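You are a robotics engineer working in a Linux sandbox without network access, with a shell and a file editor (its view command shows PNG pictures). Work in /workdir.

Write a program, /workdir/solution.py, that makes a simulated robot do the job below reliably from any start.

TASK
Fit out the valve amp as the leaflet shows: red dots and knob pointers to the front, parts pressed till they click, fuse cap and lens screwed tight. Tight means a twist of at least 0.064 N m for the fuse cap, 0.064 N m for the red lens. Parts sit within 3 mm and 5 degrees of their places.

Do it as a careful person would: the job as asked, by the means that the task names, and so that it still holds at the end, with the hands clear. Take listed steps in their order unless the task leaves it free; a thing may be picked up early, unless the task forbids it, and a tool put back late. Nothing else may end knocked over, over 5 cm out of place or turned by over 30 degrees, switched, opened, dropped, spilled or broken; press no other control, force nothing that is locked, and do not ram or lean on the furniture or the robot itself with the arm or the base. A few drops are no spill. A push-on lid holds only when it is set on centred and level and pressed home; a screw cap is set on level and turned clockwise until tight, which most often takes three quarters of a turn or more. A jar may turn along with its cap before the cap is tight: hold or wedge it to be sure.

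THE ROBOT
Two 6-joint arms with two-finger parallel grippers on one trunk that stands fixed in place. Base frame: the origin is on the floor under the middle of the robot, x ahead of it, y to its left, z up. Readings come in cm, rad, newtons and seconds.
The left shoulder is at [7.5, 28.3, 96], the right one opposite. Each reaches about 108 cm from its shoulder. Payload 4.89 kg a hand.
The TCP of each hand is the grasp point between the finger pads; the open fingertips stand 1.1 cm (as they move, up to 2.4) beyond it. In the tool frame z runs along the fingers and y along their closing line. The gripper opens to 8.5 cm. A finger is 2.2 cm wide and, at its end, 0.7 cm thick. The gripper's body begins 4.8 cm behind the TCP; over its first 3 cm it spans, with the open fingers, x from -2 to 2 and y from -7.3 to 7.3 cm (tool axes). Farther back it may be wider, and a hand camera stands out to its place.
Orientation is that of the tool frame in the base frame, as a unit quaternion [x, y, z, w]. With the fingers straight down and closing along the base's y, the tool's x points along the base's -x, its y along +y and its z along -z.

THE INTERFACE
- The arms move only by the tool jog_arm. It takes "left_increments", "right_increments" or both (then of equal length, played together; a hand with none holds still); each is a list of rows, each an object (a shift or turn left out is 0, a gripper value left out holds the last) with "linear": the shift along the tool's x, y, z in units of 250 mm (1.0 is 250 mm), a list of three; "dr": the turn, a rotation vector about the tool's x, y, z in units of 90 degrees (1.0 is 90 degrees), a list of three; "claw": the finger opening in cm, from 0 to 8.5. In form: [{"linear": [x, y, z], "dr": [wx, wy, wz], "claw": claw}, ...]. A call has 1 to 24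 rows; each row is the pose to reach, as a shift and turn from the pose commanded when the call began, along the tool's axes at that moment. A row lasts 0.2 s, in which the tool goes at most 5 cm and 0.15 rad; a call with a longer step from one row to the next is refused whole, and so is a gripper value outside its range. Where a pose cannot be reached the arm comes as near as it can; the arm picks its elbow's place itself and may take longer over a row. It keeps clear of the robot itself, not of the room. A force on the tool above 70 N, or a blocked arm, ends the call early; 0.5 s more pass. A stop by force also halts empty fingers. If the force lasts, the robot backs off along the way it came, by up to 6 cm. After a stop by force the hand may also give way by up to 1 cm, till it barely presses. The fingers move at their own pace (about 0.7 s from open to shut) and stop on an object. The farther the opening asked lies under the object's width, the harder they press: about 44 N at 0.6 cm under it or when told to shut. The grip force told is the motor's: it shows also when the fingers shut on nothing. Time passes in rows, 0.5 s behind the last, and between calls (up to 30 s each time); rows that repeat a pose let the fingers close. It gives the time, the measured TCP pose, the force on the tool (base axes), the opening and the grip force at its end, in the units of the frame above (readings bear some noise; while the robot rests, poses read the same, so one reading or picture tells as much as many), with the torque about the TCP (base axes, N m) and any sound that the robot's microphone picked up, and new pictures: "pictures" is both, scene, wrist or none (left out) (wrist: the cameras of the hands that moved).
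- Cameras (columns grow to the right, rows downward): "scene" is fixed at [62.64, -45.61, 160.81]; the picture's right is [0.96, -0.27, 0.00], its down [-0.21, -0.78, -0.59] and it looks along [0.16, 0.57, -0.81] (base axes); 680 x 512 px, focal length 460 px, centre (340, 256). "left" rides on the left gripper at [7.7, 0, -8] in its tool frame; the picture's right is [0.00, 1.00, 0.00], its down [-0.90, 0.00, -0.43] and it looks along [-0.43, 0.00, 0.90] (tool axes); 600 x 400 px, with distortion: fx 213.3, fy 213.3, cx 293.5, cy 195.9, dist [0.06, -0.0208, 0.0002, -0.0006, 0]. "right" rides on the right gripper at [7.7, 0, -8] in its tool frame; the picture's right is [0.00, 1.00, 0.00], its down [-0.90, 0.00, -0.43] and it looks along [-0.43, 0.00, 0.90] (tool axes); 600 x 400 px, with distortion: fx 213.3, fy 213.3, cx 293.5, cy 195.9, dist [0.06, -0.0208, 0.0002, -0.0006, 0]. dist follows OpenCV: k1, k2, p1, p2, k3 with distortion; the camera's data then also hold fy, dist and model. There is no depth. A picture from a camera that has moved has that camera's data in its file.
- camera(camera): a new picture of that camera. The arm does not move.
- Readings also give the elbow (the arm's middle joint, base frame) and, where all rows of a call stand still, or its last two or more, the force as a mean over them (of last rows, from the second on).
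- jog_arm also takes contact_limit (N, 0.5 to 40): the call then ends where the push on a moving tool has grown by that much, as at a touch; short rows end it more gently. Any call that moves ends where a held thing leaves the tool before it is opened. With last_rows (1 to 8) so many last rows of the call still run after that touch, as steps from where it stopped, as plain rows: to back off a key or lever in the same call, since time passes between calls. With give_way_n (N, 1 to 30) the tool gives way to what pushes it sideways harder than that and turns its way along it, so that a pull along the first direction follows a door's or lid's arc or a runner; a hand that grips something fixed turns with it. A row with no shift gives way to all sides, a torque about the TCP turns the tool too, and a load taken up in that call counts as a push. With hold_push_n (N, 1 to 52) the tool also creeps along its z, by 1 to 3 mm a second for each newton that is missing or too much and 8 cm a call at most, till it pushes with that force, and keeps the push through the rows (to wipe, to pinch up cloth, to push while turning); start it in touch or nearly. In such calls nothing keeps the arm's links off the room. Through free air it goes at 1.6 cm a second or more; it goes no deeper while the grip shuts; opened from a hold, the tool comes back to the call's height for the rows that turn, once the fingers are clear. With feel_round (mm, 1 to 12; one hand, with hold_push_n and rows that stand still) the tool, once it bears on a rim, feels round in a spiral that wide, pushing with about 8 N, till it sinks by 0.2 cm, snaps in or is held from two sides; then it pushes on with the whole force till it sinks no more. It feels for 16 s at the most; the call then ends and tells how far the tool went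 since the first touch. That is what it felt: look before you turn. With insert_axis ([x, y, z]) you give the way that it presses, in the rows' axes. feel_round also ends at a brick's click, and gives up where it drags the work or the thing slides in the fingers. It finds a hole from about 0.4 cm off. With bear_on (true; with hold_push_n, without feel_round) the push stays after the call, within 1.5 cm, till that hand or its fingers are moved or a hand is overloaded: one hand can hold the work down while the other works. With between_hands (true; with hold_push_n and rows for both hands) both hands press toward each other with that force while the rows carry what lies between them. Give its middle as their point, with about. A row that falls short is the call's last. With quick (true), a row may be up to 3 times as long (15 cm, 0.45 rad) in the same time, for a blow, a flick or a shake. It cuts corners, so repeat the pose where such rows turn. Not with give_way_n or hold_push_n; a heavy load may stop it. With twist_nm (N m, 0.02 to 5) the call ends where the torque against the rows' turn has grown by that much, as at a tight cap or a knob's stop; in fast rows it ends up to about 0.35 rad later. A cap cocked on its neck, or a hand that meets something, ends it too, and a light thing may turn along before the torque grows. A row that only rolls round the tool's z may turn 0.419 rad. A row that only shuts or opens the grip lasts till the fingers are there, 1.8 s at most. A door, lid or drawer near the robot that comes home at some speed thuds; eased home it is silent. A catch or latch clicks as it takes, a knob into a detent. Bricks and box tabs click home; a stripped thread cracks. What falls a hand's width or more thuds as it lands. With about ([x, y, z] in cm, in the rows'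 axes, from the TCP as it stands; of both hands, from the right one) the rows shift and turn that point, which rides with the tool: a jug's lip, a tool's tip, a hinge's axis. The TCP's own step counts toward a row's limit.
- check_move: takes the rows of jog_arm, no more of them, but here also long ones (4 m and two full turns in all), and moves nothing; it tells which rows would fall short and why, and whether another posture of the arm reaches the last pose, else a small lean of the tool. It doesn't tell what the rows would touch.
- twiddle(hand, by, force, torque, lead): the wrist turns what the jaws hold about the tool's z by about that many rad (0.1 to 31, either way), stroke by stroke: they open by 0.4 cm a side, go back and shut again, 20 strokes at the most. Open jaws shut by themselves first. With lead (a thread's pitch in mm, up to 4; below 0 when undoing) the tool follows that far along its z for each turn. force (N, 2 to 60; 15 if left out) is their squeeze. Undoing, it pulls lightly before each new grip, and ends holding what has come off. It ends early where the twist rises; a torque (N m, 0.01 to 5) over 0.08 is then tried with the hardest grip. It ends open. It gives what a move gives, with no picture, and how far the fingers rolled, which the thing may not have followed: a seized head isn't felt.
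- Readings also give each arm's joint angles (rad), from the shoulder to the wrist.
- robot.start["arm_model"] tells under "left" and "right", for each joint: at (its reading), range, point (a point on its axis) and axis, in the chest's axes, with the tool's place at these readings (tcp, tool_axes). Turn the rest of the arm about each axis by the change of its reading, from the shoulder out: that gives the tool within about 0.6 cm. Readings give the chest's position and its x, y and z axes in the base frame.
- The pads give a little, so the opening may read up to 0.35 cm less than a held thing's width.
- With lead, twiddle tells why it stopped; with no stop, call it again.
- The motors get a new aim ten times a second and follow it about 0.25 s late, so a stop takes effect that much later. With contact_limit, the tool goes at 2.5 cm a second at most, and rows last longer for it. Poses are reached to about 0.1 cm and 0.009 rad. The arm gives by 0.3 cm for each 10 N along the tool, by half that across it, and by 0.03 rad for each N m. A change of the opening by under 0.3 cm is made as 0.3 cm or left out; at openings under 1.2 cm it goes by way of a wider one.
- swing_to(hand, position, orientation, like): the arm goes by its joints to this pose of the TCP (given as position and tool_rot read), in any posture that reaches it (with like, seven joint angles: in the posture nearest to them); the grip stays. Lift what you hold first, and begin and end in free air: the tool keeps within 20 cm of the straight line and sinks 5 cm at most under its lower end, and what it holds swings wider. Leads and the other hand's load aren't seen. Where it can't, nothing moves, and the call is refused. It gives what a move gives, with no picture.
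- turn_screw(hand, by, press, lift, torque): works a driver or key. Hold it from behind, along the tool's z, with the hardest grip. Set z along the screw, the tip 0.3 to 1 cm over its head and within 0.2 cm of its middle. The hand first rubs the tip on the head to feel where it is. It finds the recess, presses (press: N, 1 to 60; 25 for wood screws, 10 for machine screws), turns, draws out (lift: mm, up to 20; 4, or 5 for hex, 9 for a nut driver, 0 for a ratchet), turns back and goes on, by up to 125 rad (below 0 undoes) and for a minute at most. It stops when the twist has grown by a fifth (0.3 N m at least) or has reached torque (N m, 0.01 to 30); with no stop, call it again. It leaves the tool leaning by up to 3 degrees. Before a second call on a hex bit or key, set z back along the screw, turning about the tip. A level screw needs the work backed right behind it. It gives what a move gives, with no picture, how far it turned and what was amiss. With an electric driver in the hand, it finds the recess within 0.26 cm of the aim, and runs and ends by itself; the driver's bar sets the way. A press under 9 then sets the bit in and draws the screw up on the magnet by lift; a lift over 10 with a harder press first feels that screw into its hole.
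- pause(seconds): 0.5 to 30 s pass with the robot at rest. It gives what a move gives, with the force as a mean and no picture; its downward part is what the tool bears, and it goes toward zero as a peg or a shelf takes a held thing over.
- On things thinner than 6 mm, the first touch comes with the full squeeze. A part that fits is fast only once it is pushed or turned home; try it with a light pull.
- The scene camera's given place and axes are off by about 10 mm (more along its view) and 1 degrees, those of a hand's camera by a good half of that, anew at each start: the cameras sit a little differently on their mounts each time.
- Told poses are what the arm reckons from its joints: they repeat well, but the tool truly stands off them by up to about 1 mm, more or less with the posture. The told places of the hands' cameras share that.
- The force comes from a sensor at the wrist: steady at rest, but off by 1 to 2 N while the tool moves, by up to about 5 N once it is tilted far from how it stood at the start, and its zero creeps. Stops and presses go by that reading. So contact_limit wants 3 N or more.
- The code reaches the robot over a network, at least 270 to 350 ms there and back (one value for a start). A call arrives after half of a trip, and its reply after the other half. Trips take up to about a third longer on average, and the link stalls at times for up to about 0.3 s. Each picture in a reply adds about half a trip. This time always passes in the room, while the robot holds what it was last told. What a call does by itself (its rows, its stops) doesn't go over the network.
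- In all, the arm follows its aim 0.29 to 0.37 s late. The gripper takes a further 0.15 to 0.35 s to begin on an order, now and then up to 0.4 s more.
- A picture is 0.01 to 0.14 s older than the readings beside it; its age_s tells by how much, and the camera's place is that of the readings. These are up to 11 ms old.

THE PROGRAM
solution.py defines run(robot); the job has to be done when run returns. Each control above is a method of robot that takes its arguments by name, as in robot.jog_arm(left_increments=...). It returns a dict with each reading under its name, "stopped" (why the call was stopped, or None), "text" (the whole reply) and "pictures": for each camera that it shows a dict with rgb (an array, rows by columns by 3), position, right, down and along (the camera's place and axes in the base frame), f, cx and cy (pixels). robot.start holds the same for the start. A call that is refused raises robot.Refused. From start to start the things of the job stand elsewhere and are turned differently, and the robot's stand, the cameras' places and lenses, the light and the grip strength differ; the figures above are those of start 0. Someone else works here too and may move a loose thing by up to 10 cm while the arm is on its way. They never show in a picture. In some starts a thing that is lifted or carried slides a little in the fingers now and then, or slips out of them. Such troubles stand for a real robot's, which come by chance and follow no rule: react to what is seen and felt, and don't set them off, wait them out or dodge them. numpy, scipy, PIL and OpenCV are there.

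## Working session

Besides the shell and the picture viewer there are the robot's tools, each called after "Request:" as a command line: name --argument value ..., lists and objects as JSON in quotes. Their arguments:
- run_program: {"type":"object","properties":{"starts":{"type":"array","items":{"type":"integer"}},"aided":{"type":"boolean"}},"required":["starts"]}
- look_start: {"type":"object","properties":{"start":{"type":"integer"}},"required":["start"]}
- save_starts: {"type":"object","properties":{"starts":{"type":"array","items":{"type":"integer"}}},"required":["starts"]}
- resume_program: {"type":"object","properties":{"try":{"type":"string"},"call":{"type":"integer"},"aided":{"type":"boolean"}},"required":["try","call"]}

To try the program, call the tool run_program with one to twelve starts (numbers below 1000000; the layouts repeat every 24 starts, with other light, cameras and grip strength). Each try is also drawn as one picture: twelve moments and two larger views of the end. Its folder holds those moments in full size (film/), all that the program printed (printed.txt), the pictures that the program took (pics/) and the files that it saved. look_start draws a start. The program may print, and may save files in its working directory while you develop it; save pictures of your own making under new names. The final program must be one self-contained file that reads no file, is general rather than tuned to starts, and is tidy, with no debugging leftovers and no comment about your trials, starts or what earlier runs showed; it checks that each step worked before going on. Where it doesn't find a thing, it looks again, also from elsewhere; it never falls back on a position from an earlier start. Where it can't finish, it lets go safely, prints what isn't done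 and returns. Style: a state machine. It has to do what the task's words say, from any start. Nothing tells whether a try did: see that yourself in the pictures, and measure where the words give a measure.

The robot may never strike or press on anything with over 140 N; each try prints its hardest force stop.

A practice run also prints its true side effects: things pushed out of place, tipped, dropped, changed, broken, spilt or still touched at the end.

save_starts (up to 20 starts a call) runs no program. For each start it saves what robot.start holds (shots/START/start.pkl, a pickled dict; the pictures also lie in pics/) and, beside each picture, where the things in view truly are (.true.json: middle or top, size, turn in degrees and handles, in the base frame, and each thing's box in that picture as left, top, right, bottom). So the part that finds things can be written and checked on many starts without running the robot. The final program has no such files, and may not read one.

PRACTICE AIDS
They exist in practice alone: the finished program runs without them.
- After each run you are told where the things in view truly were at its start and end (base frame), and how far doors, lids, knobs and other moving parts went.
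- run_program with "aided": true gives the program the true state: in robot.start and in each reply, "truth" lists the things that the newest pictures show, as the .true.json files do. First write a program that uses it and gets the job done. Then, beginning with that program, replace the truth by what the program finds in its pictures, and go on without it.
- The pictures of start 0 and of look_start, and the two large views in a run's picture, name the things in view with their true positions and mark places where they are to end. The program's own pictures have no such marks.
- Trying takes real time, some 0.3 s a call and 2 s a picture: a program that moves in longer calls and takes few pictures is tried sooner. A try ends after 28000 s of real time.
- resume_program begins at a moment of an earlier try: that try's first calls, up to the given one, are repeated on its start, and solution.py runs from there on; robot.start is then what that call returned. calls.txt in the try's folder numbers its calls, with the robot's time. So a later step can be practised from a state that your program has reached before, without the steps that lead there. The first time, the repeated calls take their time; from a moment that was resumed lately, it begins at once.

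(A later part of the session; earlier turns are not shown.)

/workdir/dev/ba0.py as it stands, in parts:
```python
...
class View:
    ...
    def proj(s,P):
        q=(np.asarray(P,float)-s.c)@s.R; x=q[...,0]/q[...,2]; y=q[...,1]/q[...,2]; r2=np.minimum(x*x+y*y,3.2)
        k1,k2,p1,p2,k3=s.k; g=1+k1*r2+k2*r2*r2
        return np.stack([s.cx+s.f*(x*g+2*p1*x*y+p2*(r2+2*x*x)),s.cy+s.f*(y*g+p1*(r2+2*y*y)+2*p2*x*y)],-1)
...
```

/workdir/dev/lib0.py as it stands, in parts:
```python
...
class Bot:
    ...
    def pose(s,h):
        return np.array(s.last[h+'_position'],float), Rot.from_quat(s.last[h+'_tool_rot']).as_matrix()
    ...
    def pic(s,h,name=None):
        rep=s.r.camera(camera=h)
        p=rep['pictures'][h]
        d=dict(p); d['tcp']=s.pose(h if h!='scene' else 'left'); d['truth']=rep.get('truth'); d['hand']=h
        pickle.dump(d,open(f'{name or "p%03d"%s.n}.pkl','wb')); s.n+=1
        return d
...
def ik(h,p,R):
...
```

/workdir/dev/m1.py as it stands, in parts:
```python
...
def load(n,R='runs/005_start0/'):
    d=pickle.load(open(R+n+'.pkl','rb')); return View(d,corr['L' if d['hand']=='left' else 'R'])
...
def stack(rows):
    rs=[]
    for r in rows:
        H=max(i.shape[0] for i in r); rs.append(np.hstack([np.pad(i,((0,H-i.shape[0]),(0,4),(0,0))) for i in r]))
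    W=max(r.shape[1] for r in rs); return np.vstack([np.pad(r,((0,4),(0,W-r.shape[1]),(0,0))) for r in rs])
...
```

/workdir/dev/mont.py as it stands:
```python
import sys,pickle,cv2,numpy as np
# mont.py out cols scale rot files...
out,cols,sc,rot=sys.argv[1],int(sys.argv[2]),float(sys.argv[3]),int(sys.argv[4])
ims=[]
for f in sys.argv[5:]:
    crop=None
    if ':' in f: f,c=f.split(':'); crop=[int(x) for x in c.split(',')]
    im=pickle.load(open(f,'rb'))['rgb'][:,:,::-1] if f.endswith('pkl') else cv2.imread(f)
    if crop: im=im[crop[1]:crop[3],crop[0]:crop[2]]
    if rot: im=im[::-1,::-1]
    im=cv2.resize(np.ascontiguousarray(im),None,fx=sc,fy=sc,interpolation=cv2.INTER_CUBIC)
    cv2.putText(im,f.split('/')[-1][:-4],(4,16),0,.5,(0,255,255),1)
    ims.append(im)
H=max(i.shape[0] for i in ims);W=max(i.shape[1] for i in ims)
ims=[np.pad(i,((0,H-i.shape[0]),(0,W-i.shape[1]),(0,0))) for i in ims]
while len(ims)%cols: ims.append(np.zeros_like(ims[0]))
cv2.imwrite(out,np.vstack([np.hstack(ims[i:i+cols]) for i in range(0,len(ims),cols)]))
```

View /workdir/v/a.png

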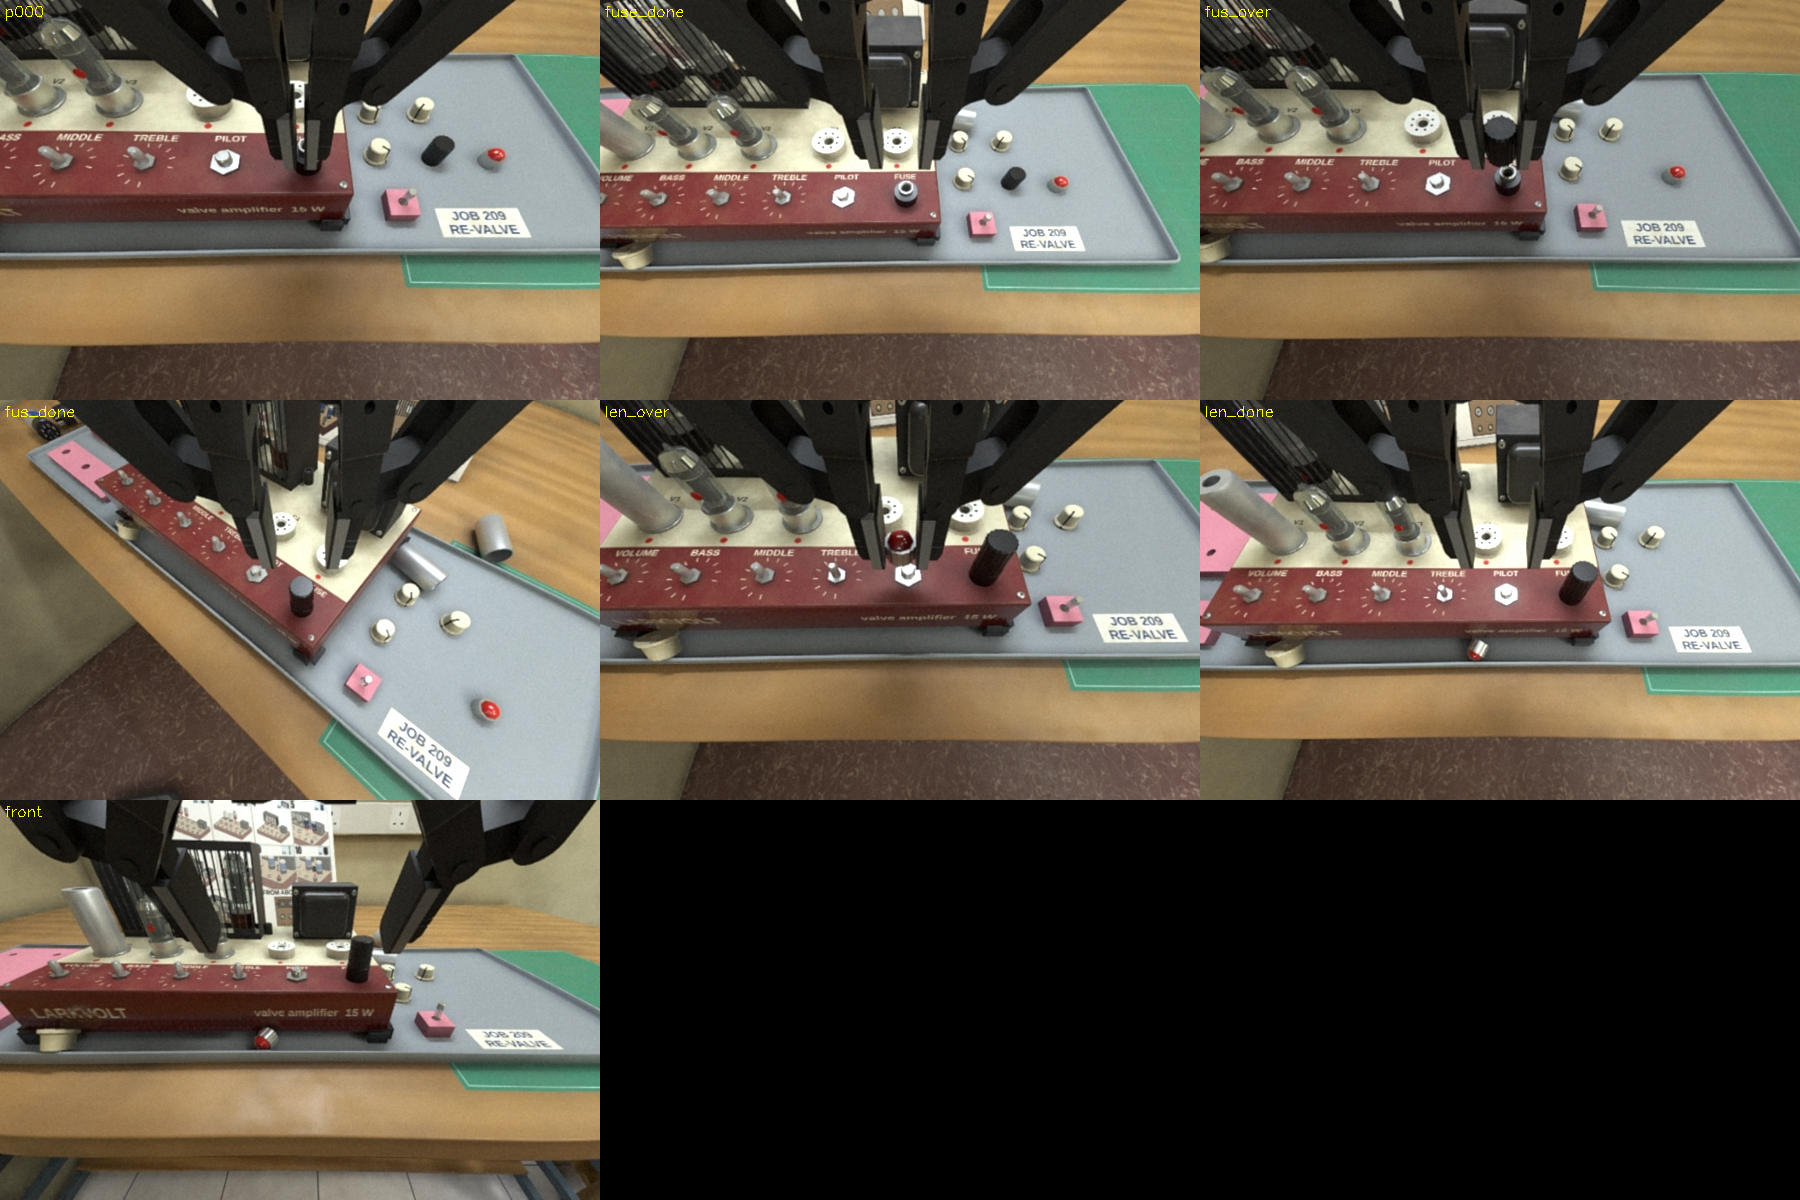

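View /workdir/runs/009_start0/film.png

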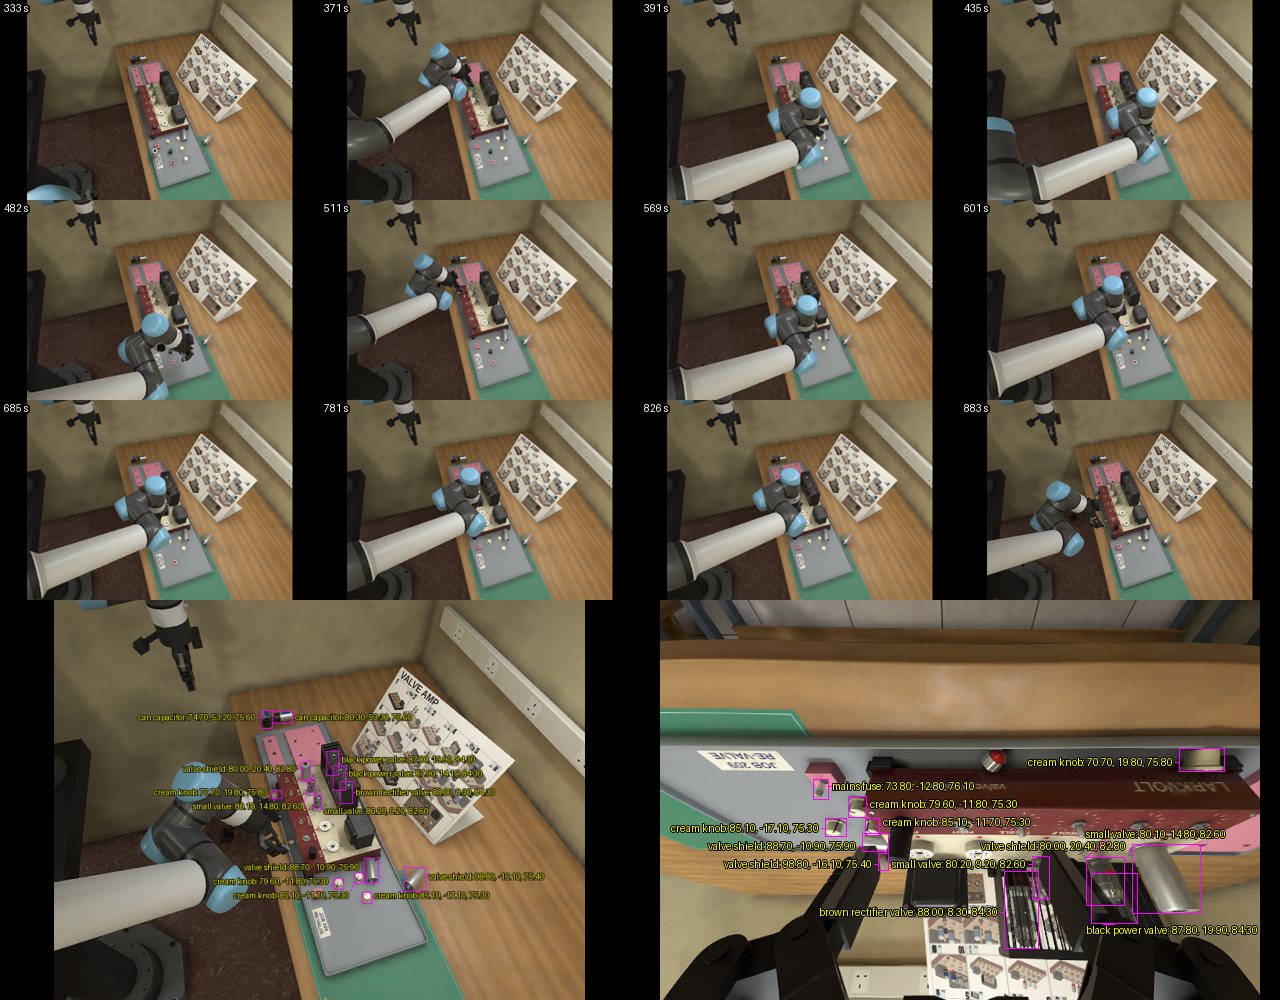

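```bash
cd /workdir; which gcc cc clang; nproc; cat > dev/amps.py <<'E'
import json,numpy as np,pickle,sys
sys.path.insert(0,'dev')
def things(s):
    seen={}
    for c in ['scene','left','right']:
        for t in json.load(open(f'shots/{s}/pics/000_{c}.true.json'))['things']: seen[(t['name'],tuple(t['centre']))]=t
    return list(seen.values())
def amp(s):
    s%=24
    if s==16: 
        T=things(s); yaw=-45
    else: T=things(s); yaw=0
    c,sn=np.cos(np.radians(yaw)),np.sin(np.radians(yaw)); R=np.array([[c,-sn],[sn,c]])
    for t in T:
        y=round(t['yaw']-yaw)
        ref={('brown rectifier valve',-75):(7,22),('black power valve',-65):(7,35),('black power valve',-120):(7,28.5),('mains fuse',-90):(-8.5,-21),('cream knob',-130):(2.8,-25.4),('cream knob',-105):(2.8,-30.8)}.get((t['name'],y))
        if ref: return np.array(t['centre'][:2])-R@ref,yaw
if __name__=='__main__':
    for s in range(24):
        d=pickle.load(open(f'shots/{s}/start.pkl','rb'))
        print(s,amp(s),np.round(d['pictures']['scene']['position']),d['left_position'],d['right_position'],d['left_tool_rot'],d['chest position'])
E
python3 dev/amps.py
cat > /tmp/o.py <<'E'
import sys; sys.path.insert(0,'dev')
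from ba0 import *; from amps import amp
ims=[]
for s in range(24):
    d=pickle.load(open(f'shots/{s}/start.pkl','rb')); v=View(d['pictures']['scene']); o,yaw=amp(s)
    X,Y=np.meshgrid(np.arange(60,-30,-.45),np.arange(75,-65,-.45),indexing='ij'); c,sn=np.cos(np.radians(yaw)),np.sin(np.radians(yaw))
    uv=v.proj(np.stack([o[0]+c*X-sn*Y,o[1]+sn*X+c*Y,X*0+74],-1)).astype(np.float32)
    im=np.ascontiguousarray(cv2.remap(v.rgb,uv[...,0],uv[...,1],1)[:,:,::-1])
    f=lambda x,y:(int((75-y)/.45),int((60-x)/.45))
    cv2.line(im,f(14,24),f(24.7,-16),(255,0,0)); cv2.line(im,f(-21,75),f(-21,-65),(0,255,0)); cv2.line(im,f(60,65),f(-30,65),(0,255,0))
    cv2.putText(im,str(s),(4,16),0,.6,(0,255,255),2); ims.append(im)
cv2.imwrite('v/a.png',np.vstack([np.hstack(ims[i:i+6]) for i in range(0,24,6)]))
E
python3 /tmp/o.py
```

```text
2
0 (array([81.5,  8.5]), 0) [ 63. -46. 161.] [49.14, 33.31, 107.36] [53.31, -17.21, 103.81] [0.0, 1.0, 0.0, 0.0] [0.01, 0.01, 96.0]
1 (array([81.5, 13.5]), 0) [ 53. -35. 163.] [60.54, 43.84, 108.52] [63.6, -13.55, 101.71] [0.0, 1.0, 0.0, 0.0] [0.01, 0.0, 96.01]
2 (array([76.5,  8.5]), 0) [ 52.   8. 187.] [55.39, 30.2, 111.62] [59.72, -12.89, 106.1] [0.001, 1.0, 0.0, 0.0] [0.01, -0.01, 96.0]
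3 (array([76.5,  3.5]), 0) [ 46.  14. 190.] [34.59, 17.56, 107.12] [65.27, -28.18, 106.79] [0.0, 1.0, 0.0, 0.0] [0.01, 0.04, 96.01]
4 (array([76.5,  8.5]), 0) [ 53.   8. 184.] [62.27, 41.52, 101.4] [60.66, -23.34, 110.04] [0.0, 1.0, 0.0, 0.0] [-0.01, 0.01, 96.01]
5 (array([76.5, 18.5]), 0) [ 43. -35. 160.] [54.91, 40.87, 106.56] [47.17, -4.94, 112.05] [0.0, 1.0, 0.0, 0.0] [0.0, 0.02, 96.0]
6 (array([76.5,  8.5]), 0) [ 52. -65. 150.] [63.41, 45.19, 104.39] [58.8, -11.58, 106.12] [0.001, 1.0, -0.001, 0.0] [-0.01, 0.0, 96.0]
7 (array([76.5,  3.5]), 0) [  1. -50. 124.] [41.13, 23.65, 108.71] [65.21, -28.12, 106.82] [0.0, 1.0, 0.0, 0.0] [-0.03, 0.03, 95.99]
8 (array([81.5, 13.5]), 0) [ 50. -39. 161.] [51.76, 29.58, 110.63] [53.32, -17.3, 104.87] [0.001, 1.0, 0.0, 0.0] [-0.01, 0.02, 95.99]
9 (array([76.5, 13.5]), 0) [ 46.  -1. 183.] [60.65, 38.24, 101.49] [62.56, -19.99, 106.6] [0.0, 1.0, 0.0, -0.001] [0.02, 0.01, 96.01]
10 (array([76.5,  8.5]), 0) [ 48. -38. 167.] [56.5, 33.27, 102.98] [53.57, -16.4, 108.31] [0.0, 1.0, 0.0, -0.001] [0.0, -0.02, 96.0]
11 (array([76.5, 18.5]), 0) [ 42.  29. 186.] [47.74, 38.82, 110.59] [55.93, -3.55, 108.05] [0.001, 1.0, 0.0, 0.0] [-0.0, 0.0, 96.0]
12 (array([76.5,  8.5]), 0) [ 39.   8. 214.] [50.66, 24.1, 106.51] [68.21, -22.37, 102.46] [0.002, 1.0, 0.003, 0.0] [0.0, 0.01, 96.0]
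13 (array([81.5,  8.5]), 0) [  1.   1. 150.] [48.84, 27.49, 110.13] [63.93, -18.26, 102.16] [0.0, 1.0, -0.001, 0.0] [0.02, 0.01, 95.99]
14 (array([81.5,  8.5]), 0) [ 37. -98. 212.] [60.79, 35.3, 108.74] [65.93, -20.27, 104.32] [0.0, 1.0, 0.0, 0.001] [-0.0, -0.01, 96.0]
15 (array([76.5,  8.5]), 0) [ 49.  -4. 186.] [51.64, 31.69, 103.08] [59.97, -20.66, 108.7] [0.001, 1.0, 0.001, 0.0] [0.0, -0.01, 96.0]
16 (array([ 56.55965005, -51.66116524]), -45) [ 38. -14. 188.] [55.8, -5.12, 104.09] [19.9, -95.47, 104.05] [0.0, 1.0, 0.0, 0.0] [-0.01, -0.01, 95.99]
17 (array([86.5, 13.5]), 0) [ 14. -52. 174.] [57.88, 30.04, 102.12] [41.66, -56.38, 113.96] [0.001, 1.0, 0.001, 0.001] [-0.0, -0.01, 96.01]
18 (array([76.5,  8.5]), 0) [  6. -47. 120.] [63.63, 30.12, 104.62] [54.86, -11.48, 107.46] [0.0, 1.0, 0.0, 0.0] [-0.01, -0.01, 96.02]
19 (array([86.5, 13.5]), 0) [ 45.  66. 164.] [47.31, 36.39, 106.62] [55.45, -8.24, 107.2] [0.0, 1.0, 0.0, 0.0] [0.01, 0.0, 96.0]
20 (array([76.5,  8.5]), 0) [ 51. -62. 197.] [65.37, 39.92, 101.35] [59.09, -22.37, 110.72] [0.001, 1.0, 0.0, 0.0] [-0.01, -0.0, 96.01]
21 (array([81.5, 18.5]), 0) [ 64. -36. 165.] [45.56, 38.71, 109.7] [64.74, -17.94, 104.12] [0.0, 1.0, 0.0, 0.0] [0.01, 0.01, 96.01]
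22 (array([76.5,  8.5]), 0) [ 52.  13. 182.] [66.5, 32.16, 107.94] [58.6, -19.03, 102.86] [0.0, 1.0, 0.0, 0.0] [0.02, 0.0, 96.0]
23 (array([81.5, 13.5]), 0) [ 60. -60. 146.] [60.73, 37.34, 105.17] [55.44, -8.13, 110.48] [0.0, 1.0, 0.0, 0.0] [0.03, 0.0, 95.98]which: no gcc in (/usr/local/sbin:/usr/local/bin:/usr/sbin:/usr/bin:/sbin:/bin)
which: no cc in (/usr/local/sbin:/usr/local/bin:/usr/sbin:/usr/bin:/sbin:/bin)
which: no clang in (/usr/local/sbin:/usr/local/bin:/usr/sbin:/usr/bin:/sbin:/bin)
```

View /workdir/v/a.png

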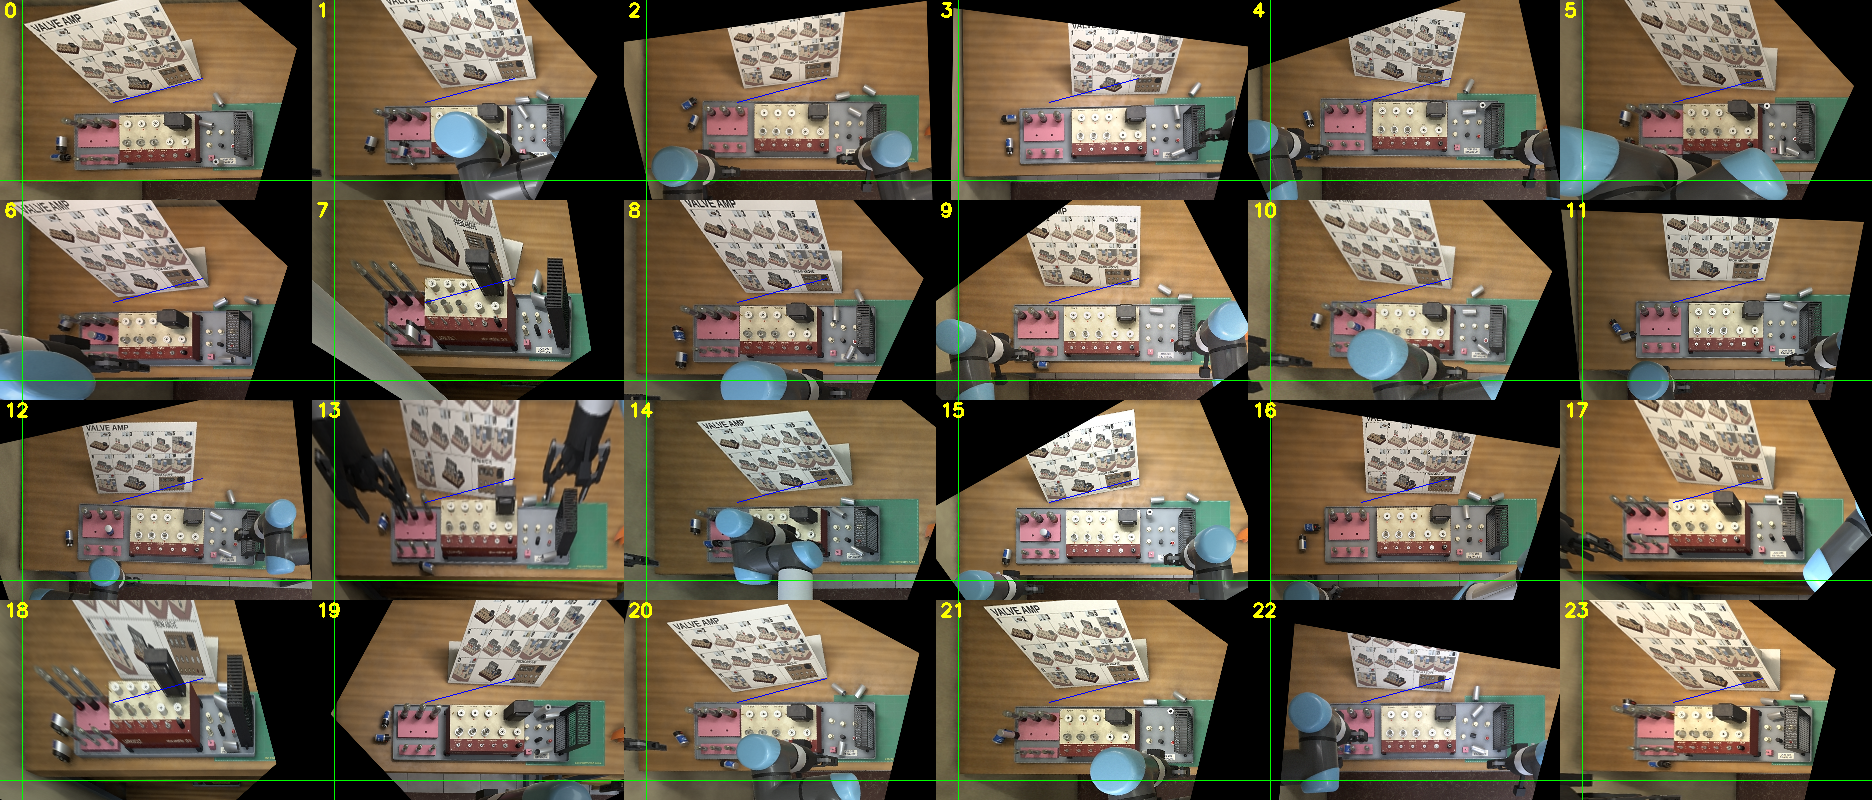

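```bash
cd /workdir
python3 - <<'E'
import pickle,numpy as np
d=pickle.load(open('shots/0/start.pkl','rb'))
print([k for k in d]); print({k:(v if k!='rgb' else v.shape) for k,v in d['pictures']['left'].items()})
m=d['arm_model']['left']
print(m if not isinstance(m,dict) else {k:v for k,v in m.items()})
E
grep -n "pick(" dev/e4.py dev/e5.py | head; cat runs/007_start0/printed.txt | cut -c1-170 | head -40
```

```text
['stopped', 'text', 'time', 'left_position', 'left_tool_rot', 'left_wrist_force', 'left_moment', 'left_finger_gap', 'left_grip_force', 'left_joint angles', 'left_elbow', 'right_position', 'right_tool_rot', 'right_wrist_force', 'right_moment', 'right_finger_gap', 'right_grip_force', 'right_joint angles', 'right_elbow', 'chest position', 'chest axes', 'pictures', 'arm_model']
{'position': array([ 41.52,  33.33, 115.32]), 'right': array([9.0e-04, 1.0e+00, 1.1e-03]), 'down': array([ 0.9026, -0.0014,  0.4304]), 'along': array([ 4.304e-01,  6.000e-04, -9.026e-01]), 'f': 213.3, 'cx': 293.5, 'cy': 195.9, 'fy': 213.3, 'dist': array([ 0.06  , -0.0208,  0.0002, -0.0006,  0.    ]), 'model': 'radial', 'age_s': 0.022, 'rgb': (400, 600, 3)}
{'at': [-0.11135, -0.1604, 0.0, 1.89525, 1.73521, 1.57062, -0.1117], 'range': [[-2.96706, 2.96706], [-1.65806, 1.95477], [0.0, 0.0], [0.03491, 2.86234], [-1.15192, 4.76475], [-2.96706, 2.96706], [-3.05433, 3.05433]], 'point': [[6.0, 42.0, 0.0], [7.53, 28.29, 0.0], [7.53, 28.29, 0.0], [-0.67, 40.55, 41.95], [37.77, 44.85, 35.55], [39.18, 32.23, 35.55], [49.12, 33.33, 25.56]], 'axis': [[0.0, 0.0, -1.0], [-0.1111, 0.9938, 0.0], [0.0, 0.0, 0.0], [-0.1111, 0.9938, 0.0], [0.1111, -0.9938, 0.0], [0.9938, 0.1111, 0.0003], [-0.0003, 0.0002, 1.0]], 'slides': [False, False, False, False, False, False, False], 'tcp': [49.12, 33.33, 11.35], 'tool_axes':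 [[-1.0, 0.0003, -0.0003], [0.0003, 1.0, -0.0002], [0.0003, -0.0002, -1.0]]}
dev/e4.py:6:        pick(b,h,[88.5,y,78.6],Rz(yaw+90)@DOWN,91,2.9,5.0); zt=80.95
dev/e4.py:19:    pick(b,h,[81.5,-27.5,81.5],DOWN,92,5.2,7.5)
dev/e4.py:26:    pick(b,h,[64.5,-2,81],Rz(-90)@DOWN,92,5.2,7.5); zt=83.1+5.7
dev/e4.py:36:        pick(b,h,[73.5,y,77.4],Rz(yaw+90)@DOWN,88,2.1,4.0); zt=79.8
dev/e5.py:6:    pick(b,h,[71.4,-16.1,77.8],R,88,2.9,5.0)
dev/e5.py:17:        pick(b,h,[*xy,z],Rz(yaw+90)@Ry(-tilt)@DOWN,86,1.8,3.2)
dev/e5.py:28:    pick(b,h,[73,-12.5,76.9],DOWN,85,.6,2.0,claw=.4)
== valve 0 0.35 0
shut [88.41, 30.51, 80.96] F [0.6, 1.1, 0.1] M [-0.1, 0.08, 0.01] gap 3.56 43.8 
lift [88.46, 30.45, 82.94] F [0.3, 0.6, -1.1] M [-0.08, 0.04, -0.02] gap 3.56 43.9 
STOP stopped in row 7 (left hand): the force on the tool changed by as much as was asked; the commanded pose now lies on the row's line, as far along as the tool got
touch [87.36, 8.84, 87.01] F [-0.6, -0.3, -1.1] M [0.02, -0.1, -0.01] gap 3.56 43.1 ['contact']
   truth brown rectifier valve [87.4, 8.8, 85.3] -90.0 0
push35 [87.2, 8.48, 86.02] F [-3.3, 1.6, 2.4] M [-0.05, 0.07, 0.0] gap 3.52 43.7 ['the left tool went since the first touch: [-0.13, -0.35, -1.02]', 'heard: snap', 'stopp
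   truth brown rectifier valve [87.3, 8.5, 84.3] -90.0 0
open [87.2, 8.48, 86.02] F [0.4, 0.2, 0.0] M [-0.02, 0.05, 0.0] gap 4.4 0.0 
   truth brown rectifier valve [87.3, 8.5, 84.3] -90.0 0
== valve 1 0 8
shut [88.63, 36.93, 80.93] F [0.3, 0.0, -0.6] M [0.0, 0.05, -0.01] gap 2.88 43.6 
lift [88.44, 36.98, 82.9] F [0.1, 0.6, -1.7] M [-0.07, 0.0, -0.01] gap 2.88 43.9 
STOP stopped in row 11 (left hand): the force on the tool changed by as much as was asked; the commanded pose now lies on the row's line, as far along as the tool got
touch [87.4, 14.3, 86.1] F [0.5, -0.6, 0.2] M [0.12, -0.09, -0.02] gap 2.88 43.5 ['contact']
   truth black power valve [87.3, 14.3, 84.4] -82.0 0
push8 [87.37, 14.31, 86.08] F [0.9, 0.0, 7.6] M [0.03, 0.01, -0.02] gap 2.88 44.3 
push20 [87.43, 14.29, 86.06] F [0.5, -0.1, 19.3] M [0.07, 0.18, -0.01] gap 2.88 44.1 
push30 [87.42, 14.29, 85.99] F [-2.8, 1.2, 28.4] M [0.08, 0.23, -0.01] gap 2.88 44.0 ['heard: snap']
   truth black power valve [87.3, 14.3, 84.3] -82.0 0
open [87.43, 14.54, 86.02] F [-1.7, 5.9, 0.3] M [-0.19, -0.06, -0.11] gap 4.36 0.0 
move err left 1.8 [87.43 14.54 93.02] time: 77.7
left_position: [87.38, 14.27, 91.24]
left_tool_rot: [-0.066, 0.998, -0.004, -0.001]
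left_wrist_force: [-0.1, 0.3, -1.4]
left_mean force: [-0.23, 0.29, -0.98]
left_moment: [-0.05, -0.01, -0.02]
left_finger_gap: 4.44
left_grip_force: 0.0
left_joint angles: [0.169, 1.004, 0.0, 0.654, 1.658, 
   truth black power valve [87.3, 14.3, 84.3] -82.0 0
== valve 2 0.2 0
shut [88.49, 43.47, 80.94] F [0.6, 0.0, -0.2] M [0.03, 0.11, 0.0] gap 2.88 43.1 
lift [88.5, 43.49, 82.96] F [0.8, 0.5, -2.2] M [-0.06, 0.11, -0.02] gap 2.88 43.2 
STOP stopped in row 8 (left hand): the force on the tool changed by as much as was asked; the commanded pose now lies on the row's line, as far along as the tool got
touch [87.3, 20.23, 86.77] F [-0.4, -1.2, -1.1] M [-0.16, 0.05, -0.01] gap 2.88 43.7 ['contact']
   truth black power valve [87.4, 20.2, 85.0] -89.0 1
push8 [87.31, 20.16, 86.13] F [-1.5, -3.2, 7.9] M [-0.03, 0.08, 0.01] gap 2.88 43.7 
push20 [87.33, 20.14, 86.11] F [-4.5, -2.6, 20.1] M [-0.04, 0.21, 0.01] gap 2.88 43.6 
push30 [87.29, 20.08, 86.03] F [-7.6, -3.6, 28.7] M [0.02, 0.26, 0.03] gap 2.88 44.2 ['heard: snap']
```

```bash
cd /workdir; ls runs/005_start0 runs/006_start0 | tr '\n' ' '; python3 dev/mont.py v/a.png 3 1 1 runs/005_start0/{La0,bigv0,sv0,cap0,kn0,sh0}.pkl
```

```text
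runs/005_start0: La0.pkl La1.pkl La10.pkl La11.pkl La12.pkl La2.pkl La3.pkl La4.pkl La5.pkl La6.pkl La7.pkl La8.pkl La9.pkl Ra0.pkl Ra1.pkl Ra2.pkl Ra3.pkl Ra4.pkl Ra5.pkl Ra6.pkl Ra7.pkl Ra8.pkl bigv0.pkl bigv1.pkl cage0.pkl cage1.pkl cage2.pkl calls.txt cap0.pkl cap1.pkl cap2.pkl film film.png kn0.pkl kn1.pkl kn2.pkl pics printed.txt sh0.pkl sh1.pkl solution.py sv0.pkl sv1.pkl sv2.pkl  runs/006_start0: calls.txt film film.png g0.pkl g0.pose g22.pkl g22.pose g36.pkl g36.pose g55.pkl g55.pose g85.pkl g85.pose gside.pkl gside.pose held0a.pkl held0b.pkl held0c.pkl held0d.pkl held1a.pkl held1b.pkl held1c.pkl held1d.pkl held2a.pkl held2b.pkl held2c.pkl held2d.pkl pics printed.txt solution.py 
```

View /workdir/v/a.png

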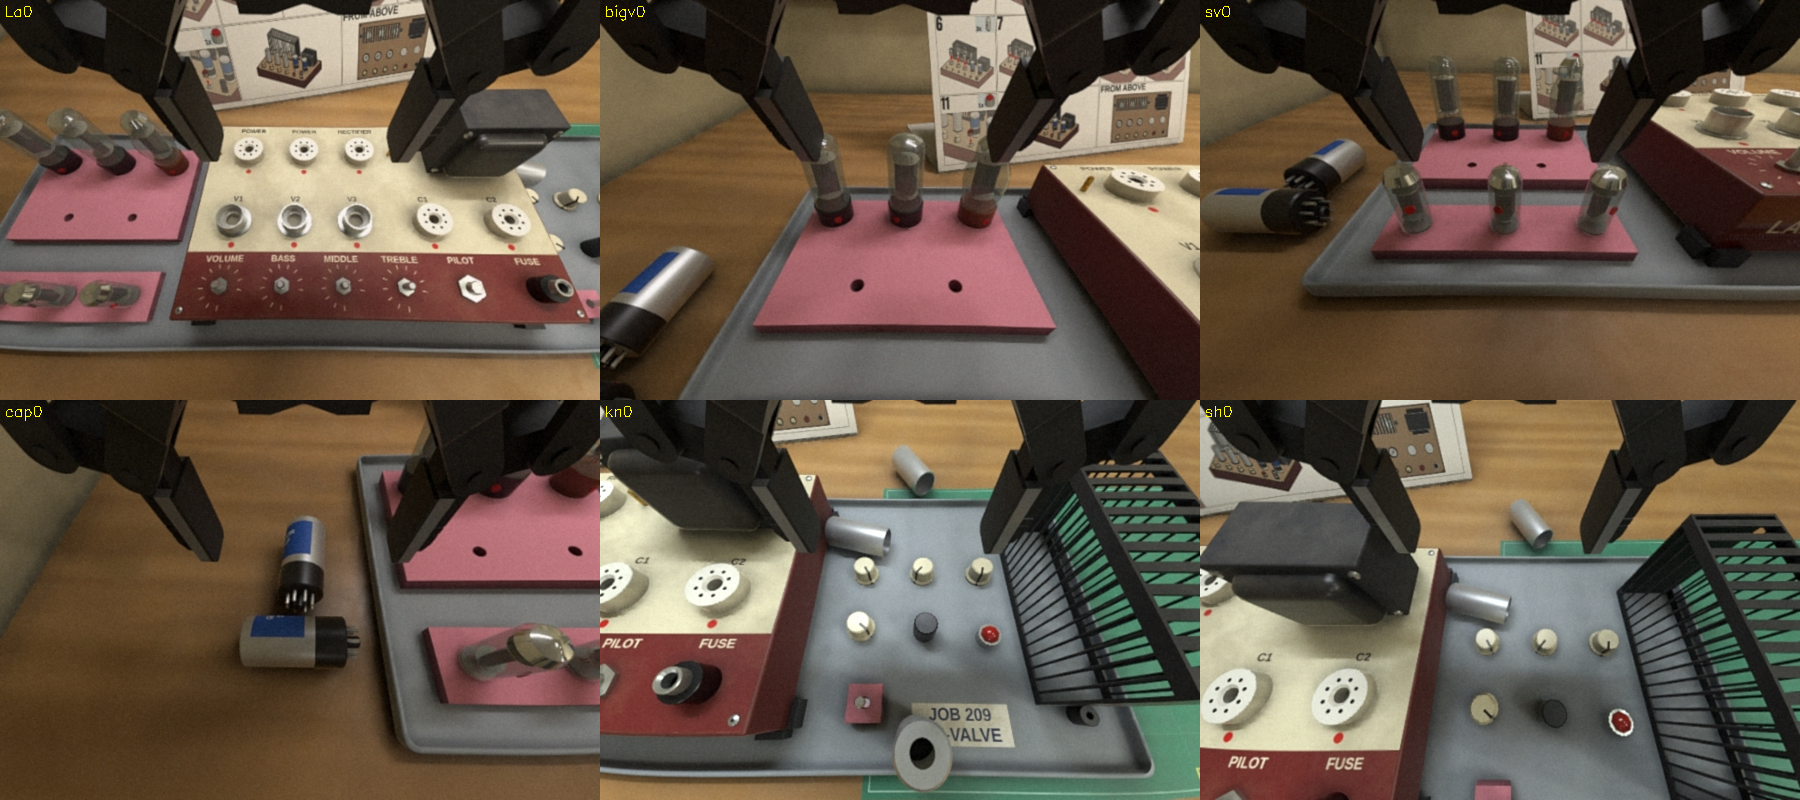

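```bash
mkdir -p /workdir/src && cd /workdir && cat > src/a_geometry.py <<'E'
"""Fits out the valve amp in the leaflet's order.

The program finds the amp, calibrates the hand cameras on its red dots and then, part by part,
finds the part by fitting its shape to pictures, plans a grasp, turns it over between the hands
where that is needed, and presses or screws it home. `Fitter` at the end is the state machine.

Lengths are in cm, and poses are 4x4 matrices (or stacks of them). The amp's frame has its origin
in the middle of the top plate, x towards the back and y to the left. A part's frame has its
origin in the middle of its foot, z towards its top and x towards its red dot or pointer.
"""
from dataclasses import dataclass, field
from functools import cached_property, lru_cache
from itertools import product

import cv2
import numpy as np
from scipy.optimize import least_squares
from scipy.spatial.transform import Rotation

RANDOM = np.random.default_rng(0)
UP = np.array([0.0, 0.0, 1.0])


# ---------------------------------------------------------------- geometry

def pose_of(rotation, position):
    rotation, position = np.asarray(rotation, float), np.asarray(position, float)
    pose = np.zeros(np.broadcast_shapes(rotation.shape[:-2], position.shape[:-1]) + (4, 4))
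    pose[..., :3, :3], pose[..., :3, 3], pose[..., 3, 3] = rotation, position, 1
    return pose


def vectors(*parts):
    return np.stack(np.broadcast_arrays(*parts), -1).astype(float)


def shift(x=0.0, y=0.0, z=0.0):
    return pose_of(np.eye(3), vectors(x, y, z))


def spin(rotation_vectors):
    flat = Rotation.from_rotvec(np.reshape(rotation_vectors, (-1, 3))).as_matrix()
    return pose_of(flat.reshape(np.shape(rotation_vectors) + (3,)), np.zeros(3))


def turn(axis, degrees):
    return spin(np.radians(degrees)[..., None] * np.eye(3)["xyz".index(axis)])


def inverse(pose):
    rotation = np.swapaxes(pose[..., :3, :3], -1, -2)
    return pose_of(rotation, -(rotation @ pose[..., :3, 3:])[..., 0])


def place(pose, points):
    """Points (M, 3) given in each pose's frame, in the outer frame: (..., M, 3)."""
    return np.asarray(points, float) @ np.swapaxes(pose[..., :3, :3], -1, -2) + pose[..., None, :3, 3]


def origin(pose):
    return pose[..., :3, 3]


def axis_of(pose, name):
    return pose[..., :3, "xyz".index(name)]


def length(v):
    return np.sqrt(dot(v, v))


def unit(v):
    return v / np.maximum(length(v), 1e-9)[..., None]


def dot(a, b):
    return np.einsum("...i,...i->...", a, b)


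def angle(a, b):
    return np.degrees(np.arccos(np.clip(dot(unit(a), unit(b)), -1, 1)))


def heading(v):
    return np.degrees(np.arctan2(v[..., 1], v[..., 0]))


def wrap(degrees):
    return (degrees + 180) % 360 - 180


def aimed(position, z, x):
    """The pose whose z axis is `z` and whose x axis lies as near to `x` as it can."""
    z, x = np.broadcast_arrays(unit(np.asarray(z, float)), np.asarray(x, float))
    y = unit(np.cross(z, x))
    return pose_of(np.stack([np.cross(y, z), y, z], -1), position)


def grid(*ranges):
    """All combinations of the ranges' values, as one flat array for each range."""
    return [a.ravel() for a in np.meshgrid(*[np.asarray(r, float) for r in ranges], indexing="ij")]


@dataclass
class Solid:
    """A box, or a cylinder along its z if `round`."""
    pose: np.ndarray
    half: np.ndarray
    round: bool = False

    def moved(self, pose):
        return Solid(pose @ self.pose, self.half, self.round)

    def distance(self, points):
        local = np.abs((points - origin(self.pose).astype(points.dtype)) @ self.pose[:3, :3].astype(points.dtype))
        x, y, z = (local[..., i] - float(self.half[i]) for i in range(3))
        side = np.hypot(local[..., 0], local[..., 1]) - float(self.half[0]) if self.round else _corner(x, y)
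        return _corner(side, z)

    def depth(self, eye, rays):
        """How far each ray goes from the eye till it meets the solid."""
        start = ((eye - origin(self.pose)) @ self.pose[:3, :3]).astype(np.float32)
        x, y, z = (self.pose[:3, :3].T.astype(np.float32) @ rays.T) + np.float32(1e-9)
        spans = [((-h - s) / r, (h - s) / r) for h, s, r in zip(self.half.astype(np.float32), start, (x, y, z))]
        if self.round:
            a, b = x * x + y * y, x * start[0] + y * start[1]
            root = np.sqrt(np.maximum(b * b - a * (start[0] ** 2 + start[1] ** 2 - float(self.half[0]) ** 2), 0))
            spans[:2] = [((-b - root) / a, (-b + root) / a)]
        near = np.max([np.minimum(*s) for s in spans], 0)
        far = np.min([np.maximum(*s) for s in spans], 0)
        return np.where((near < far) & (near > 0), near, np.float32(np.inf))


def _corner(a, b):
    return np.hypot(np.maximum(a, 0), np.maximum(b, 0)) + np.minimum(np.maximum(a, b), 0)


def box(x, y, z):
    low, high = np.sort(np.array([x, y, z], float)).T
    return Solid(shift(*(low + high) / 2), (high - low) / 2)


def cylinder(x, y, radius, z):
    return Solid(shift(x, y, (z[0] + z[1]) / 2), np.array([radius, radius, (z[1] - z[0]) / 2]), True)


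def place_balls(pose, balls):
    """Balls (M, 4) are centres with radii."""
    centres = place(pose, balls[:, :3])
    return np.concatenate([centres, np.broadcast_to(balls[:, 3:], centres.shape[:-1] + (1,))], -1)


def clearance(balls, solids, cap=3.0):
    """For each set of balls (..., M, 4), its least distance from the solids, up to `cap`."""
    sets = balls.reshape((-1,) + balls.shape[-2:]).astype(np.float32)
    least = np.full(len(sets), cap, np.float32)
    if len(sets):
        middle = sets[..., :3].mean(0)
        spread = (length(sets[..., :3] - middle) + sets[..., 3]).max(0)
        for solid in solids:
            near = sets[:, solid.distance(middle) - spread < cap]
            if near.size:
                least = np.minimum(least, (solid.distance(near[..., :3]) - near[..., 3]).min(1))
    return least.reshape(balls.shape[:-2])


def gap_between(balls, others):
    """For each set of balls (..., M, 4), its least distance from the matching set of others."""
    a, b = balls[..., :3], others[..., :3]
    squares = dot(a, a)[..., :, None] + dot(b, b)[..., None, :] - 2 * a @ np.swapaxes(b, -1, -2)
    return (np.sqrt(np.maximum(squares, 0)) - balls[..., :, None, 3] - others[..., None, :, 3]).min((-1, -2))


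# ---------------------------------------------------------------- the robot's shape

SIDE = {"left": 1, "right": -1}
OTHER = {"left": "right", "right": "left"}
UPPER_ARM, FOREARM, WRIST_ACROSS, WRIST_AHEAD, TOOL_LENGTH = 42.5, 39.2, 13.4, 10.0, 24.2
REACH = UPPER_ARM + FOREARM
CAMERA_IN_TOOL = np.array([7.7, 0.0, -8.0])
POINTING_DOWN = np.diag([1.0, -1.0, -1.0, 1.0])
WIDE_OPEN = 8.5


def shoulder(hand):
    return np.array([6.0, 42.0 * SIDE[hand], 96.0])


def posture_for(hand, tool):
    """The arm's posture at tool poses, and how far (in cm or the like) it is from its limits.

    A posture is: the heading of the arm's plane, the wrist's distance and height in that plane,
    and the wrist's pitch, swing and roll."""
    side, along, across = SIDE[hand], axis_of(tool, "z"), axis_of(tool, "x")
    wrist = origin(tool) - TOOL_LENGTH * along - shoulder(hand)
    radius = np.maximum(length(wrist[..., :2]), WRIST_ACROSS + 1)
    plane = np.arctan2(wrist[..., 1], wrist[..., 0]) + side * np.arcsin(WRIST_ACROSS / radius)
    out, normal = vectors(np.cos(plane), np.sin(plane), 0), vectors(-np.sin(plane), np.cos(plane), 0)
    link = unit(np.cross(along, normal))
    pitch = np.arctan2(-link[..., 2], dot(link, out))
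    swing = np.arccos(np.clip(-side * dot(along, normal), -1, 1))
    roll = np.arctan2(dot(np.cross(link, across), along), -dot(link, across))
    wrist = wrist - WRIST_AHEAD * link
    posture = vectors(plane, dot(wrist, out), wrist[..., 2], pitch, swing, roll)
    slack = np.min([REACH - length(posture[..., 1:3]), posture[..., 1] - 22, 30 * (3.02 - np.abs(roll)),
                    30 * (np.sin(swing) - 0.35), 30 * (1.2 - pitch), 30 * (pitch + 1.7)], 0)
    return posture, slack


def arm_at(hand, posture):
    """The tool's poses at these postures, and balls that cover the arm's links."""
    side = SIDE[hand]
    plane, far, high, pitch, swing, roll = (posture[..., i, None] for i in range(6))
    out = np.cos(plane) * [1, 0, 0] + np.sin(plane) * [0, 1, 0]
    normal = np.cross(UP, out)
    link = np.cos(pitch) * out - np.sin(pitch) * UP
    along = -side * np.cos(swing) * normal + np.sin(swing) * np.cross(normal, link)
    first = shoulder(hand) + far * out + high * UP
    second = first - side * WRIST_ACROSS * normal
    third = second + WRIST_AHEAD * link
    tool = aimed(third + TOOL_LENGTH * along, along, -np.cos(roll) * link + np.sin(roll) * np.cross(along, link))
    span = np.hypot(far, high)
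    rise = np.arctan2(high, far) + np.arccos(np.clip(
        (span ** 2 + UPPER_ARM ** 2 - FOREARM ** 2) / (2 * span * UPPER_ARM), -1, 1))
    elbow = shoulder(hand) + UPPER_ARM * (np.cos(rise) * out + np.sin(rise) * UP)
    balls = [(elbow + t * (first - elbow), 5.5) for t in np.linspace(0, 1, 7)]
    balls += [(shoulder(hand) + t * (elbow - shoulder(hand)) - side * 13.8 * normal, 7) for t in (0.4, 0.6, 0.8, 1)]
    balls += [((first + second) / 2, 4.5), (second, 5.8), (third, 5.8)]
    return tool, np.stack([np.concatenate([c, np.full_like(plane, r)], -1) for c, r in balls], -2)


def fingertip(gap):
    """How far the fingertips stand beyond the TCP at this opening."""
    return 2.4 + 5.7 * (np.sqrt(1 - ((gap / 2 - 0.586) / 5.7) ** 2) - 0.9947)


@lru_cache(None)
def gripper_balls(gap):
    """Balls that cover the gripper and its camera, in the tool's frame."""
    y, z = gap / 2, fingertip(gap)
    finger = [(x, y + 0.35, z - 0.35, 0.35) for x in (-0.75, 0, 0.75)]
    finger += [(x, y + out, z - back, 0.1) for x in (-1, 1) for out, back in ((0.1, 0.1), (0.6, 0.1), (1.25, 0.9))]
    finger += [(x, y + 0.68, z - back, 0.68) for x in (-0.5, 0.5) for back in (1.2, 2.1, 3, 3.9)]
    finger += [(x, y + out, z - 5.1, 0.75) for x in (-0.65, 0.65) for out in (0.95, 1.8, 2.6)]
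    for t in (0.3, 0.6, 0.9):
        finger += [(x, (1 - t) * (y + 0.95) + t * 1.3, (1 - t) * (z - 5.1) - t * 8.3, 0.8) for x in (-1.2, 1.2)]
        finger += [(0, (1 - t) * (y + 2.6) + t * 6, (1 - t) * (z - 5.1) - t * (8.5 - 0.26 * gap), 1.1)]
    body = [(0, y, -6.8, 2) for y in (-1, 1)] + [(0, y, -9, 2.7) for y in (-2, 2)]
    body += [(0, 0, -z, 4.1) for z in (12.8, 16, 19.5)] + [(-3.8, y, -10.3, 2.1) for y in (-0.7, 0.7)]
    body += [(8.2, 0, -9.3, 2), (5.5, 0, -11, 1.2)]
    return np.array(finger + [(x, -y, z, r) for x, y, z, r in finger] + body)


def gripper_solids(gap):
    """What a hand's camera sees of its own gripper, in the tool's frame."""
    y, z = gap / 2, fingertip(gap)
    solids = [box((-2.1, 2.1), (-3, 3), (-10, -4.7))]
    for s in (-1, 1):
        solids += [box((-1.2, 1.2), (s * (y - 0.05), s * (y + 1.45)), (z - 4.4, z + 0.1)),
                   box((-1.5, 1.5), (s * y, s * (y + 3.4)), (z - 5.7, z - 4.2)),
                   box((-2.05, 2.05), (s * 0.6 * y, s * 7.3), (-8.5, z - 4.6))]
    return solids
E
cat > /tmp/t.py <<'E'
exec(open('src/a_geometry.py').read())
import sys; sys.path.insert(0,'dev'); import lib0
for h in SIDE:
    T=shift(70,10,85)@spin(RANDOM.normal(size=(5,3))*.4)@turn('z',180)@POINTING_DOWN
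    q,s=posture_for(h,T); T2,b=arm_at(h,q); print(abs(T2-T).max(),b.shape,s.round(1), (q[:,5]*SIDE[h]).round(2),[lib0.ik(h,t[:3,3],t[:3,:3])[0][6].round(2) for t in T])
print(gripper_balls(3.).shape)
E
python3 /tmp/t.py
```

```text
1.4210854715202004e-14 (5, 14, 4) [19.4 19.3  6.5 16.4  8.1] [ 0.55  0.45  0.22  0.22 -0.66] [np.float64(0.55), np.float64(0.45), np.float64(0.22), np.float64(0.22), np.float64(-0.66)]
2.842170943040401e-14 (5, 14, 4) [ 8.   3.1 16.9 15.   7.1] [0.76 0.42 0.35 0.75 0.56] [np.float64(0.76), np.float64(0.42), np.float64(0.35), np.float64(0.75), np.float64(0.56)]
(75, 4)
```

Request:
save_starts --starts '[24,25,26,29,30,31,34,37,38,40,41,42,43,44,45,49,55,62,64,66]'

```text
shots/24: start.pkl, pics/000_scene.true.json, pics/000_right.true.json, pics/000_left.true.json
shots/25: start.pkl, pics/000_scene.true.json, pics/000_right.true.json, pics/000_left.true.json
shots/26: start.pkl, pics/000_scene.true.json, pics/000_right.true.json, pics/000_left.true.json
shots/29: start.pkl, pics/000_scene.true.json, pics/000_right.true.json, pics/000_left.true.json
shots/30: start.pkl, pics/000_scene.true.json, pics/000_right.true.json, pics/000_left.true.json
shots/31: start.pkl, pics/000_scene.true.json, pics/000_right.true.json, pics/000_left.true.json
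shots/34: start.pkl, pics/000_scene.true.json, pics/000_right.true.json, pics/000_left.true.json
shots/37: start.pkl, pics/000_scene.true.json, pics/000_right.true.json, pics/000_left.true.json
shots/38: start.pkl, pics/000_scene.true.json, pics/000_right.true.json, pics/000_left.true.json
shots/40: start.pkl, pics/000_scene.true.json, pics/000_right.true.json, pics/000_left.true.json
shots/41: start.pkl, pics/000_scene.true.json, pics/000_right.true.json, pics/000_left.true.json
shots/42: start.pkl, pics/000_scene.true.json, pics/000_right.true.json, pics/000_left.true.json
shots/43: start.pkl, pics/000_scene.true.json, pics/000_right.true.json, pics/000_left.true.json
shots/44: start.pkl, pics/000_scene.true.json, pics/000_right.true.json, pics/000_left.true.json
shots/45: start.pkl, pics/000_scene.true.json, pics/000_right.true.json, pics/000_left.true.json
shots/49: start.pkl, pics/000_scene.true.json, pics/000_right.true.json, pics/000_left.true.json
shots/55: start.pkl, pics/000_scene.true.json, pics/000_right.true.json, pics/000_left.true.json
shots/62: start.pkl, pics/000_scene.true.json, pics/000_right.true.json, pics/000_left.true.json
shots/64: start.pkl, pics/000_scene.true.json, pics/000_right.true.json, pics/000_left.true.json
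shots/66: start.pkl, pics/000_scene.true.json, pics/000_right.true.json, pics/000_left.true.json
```

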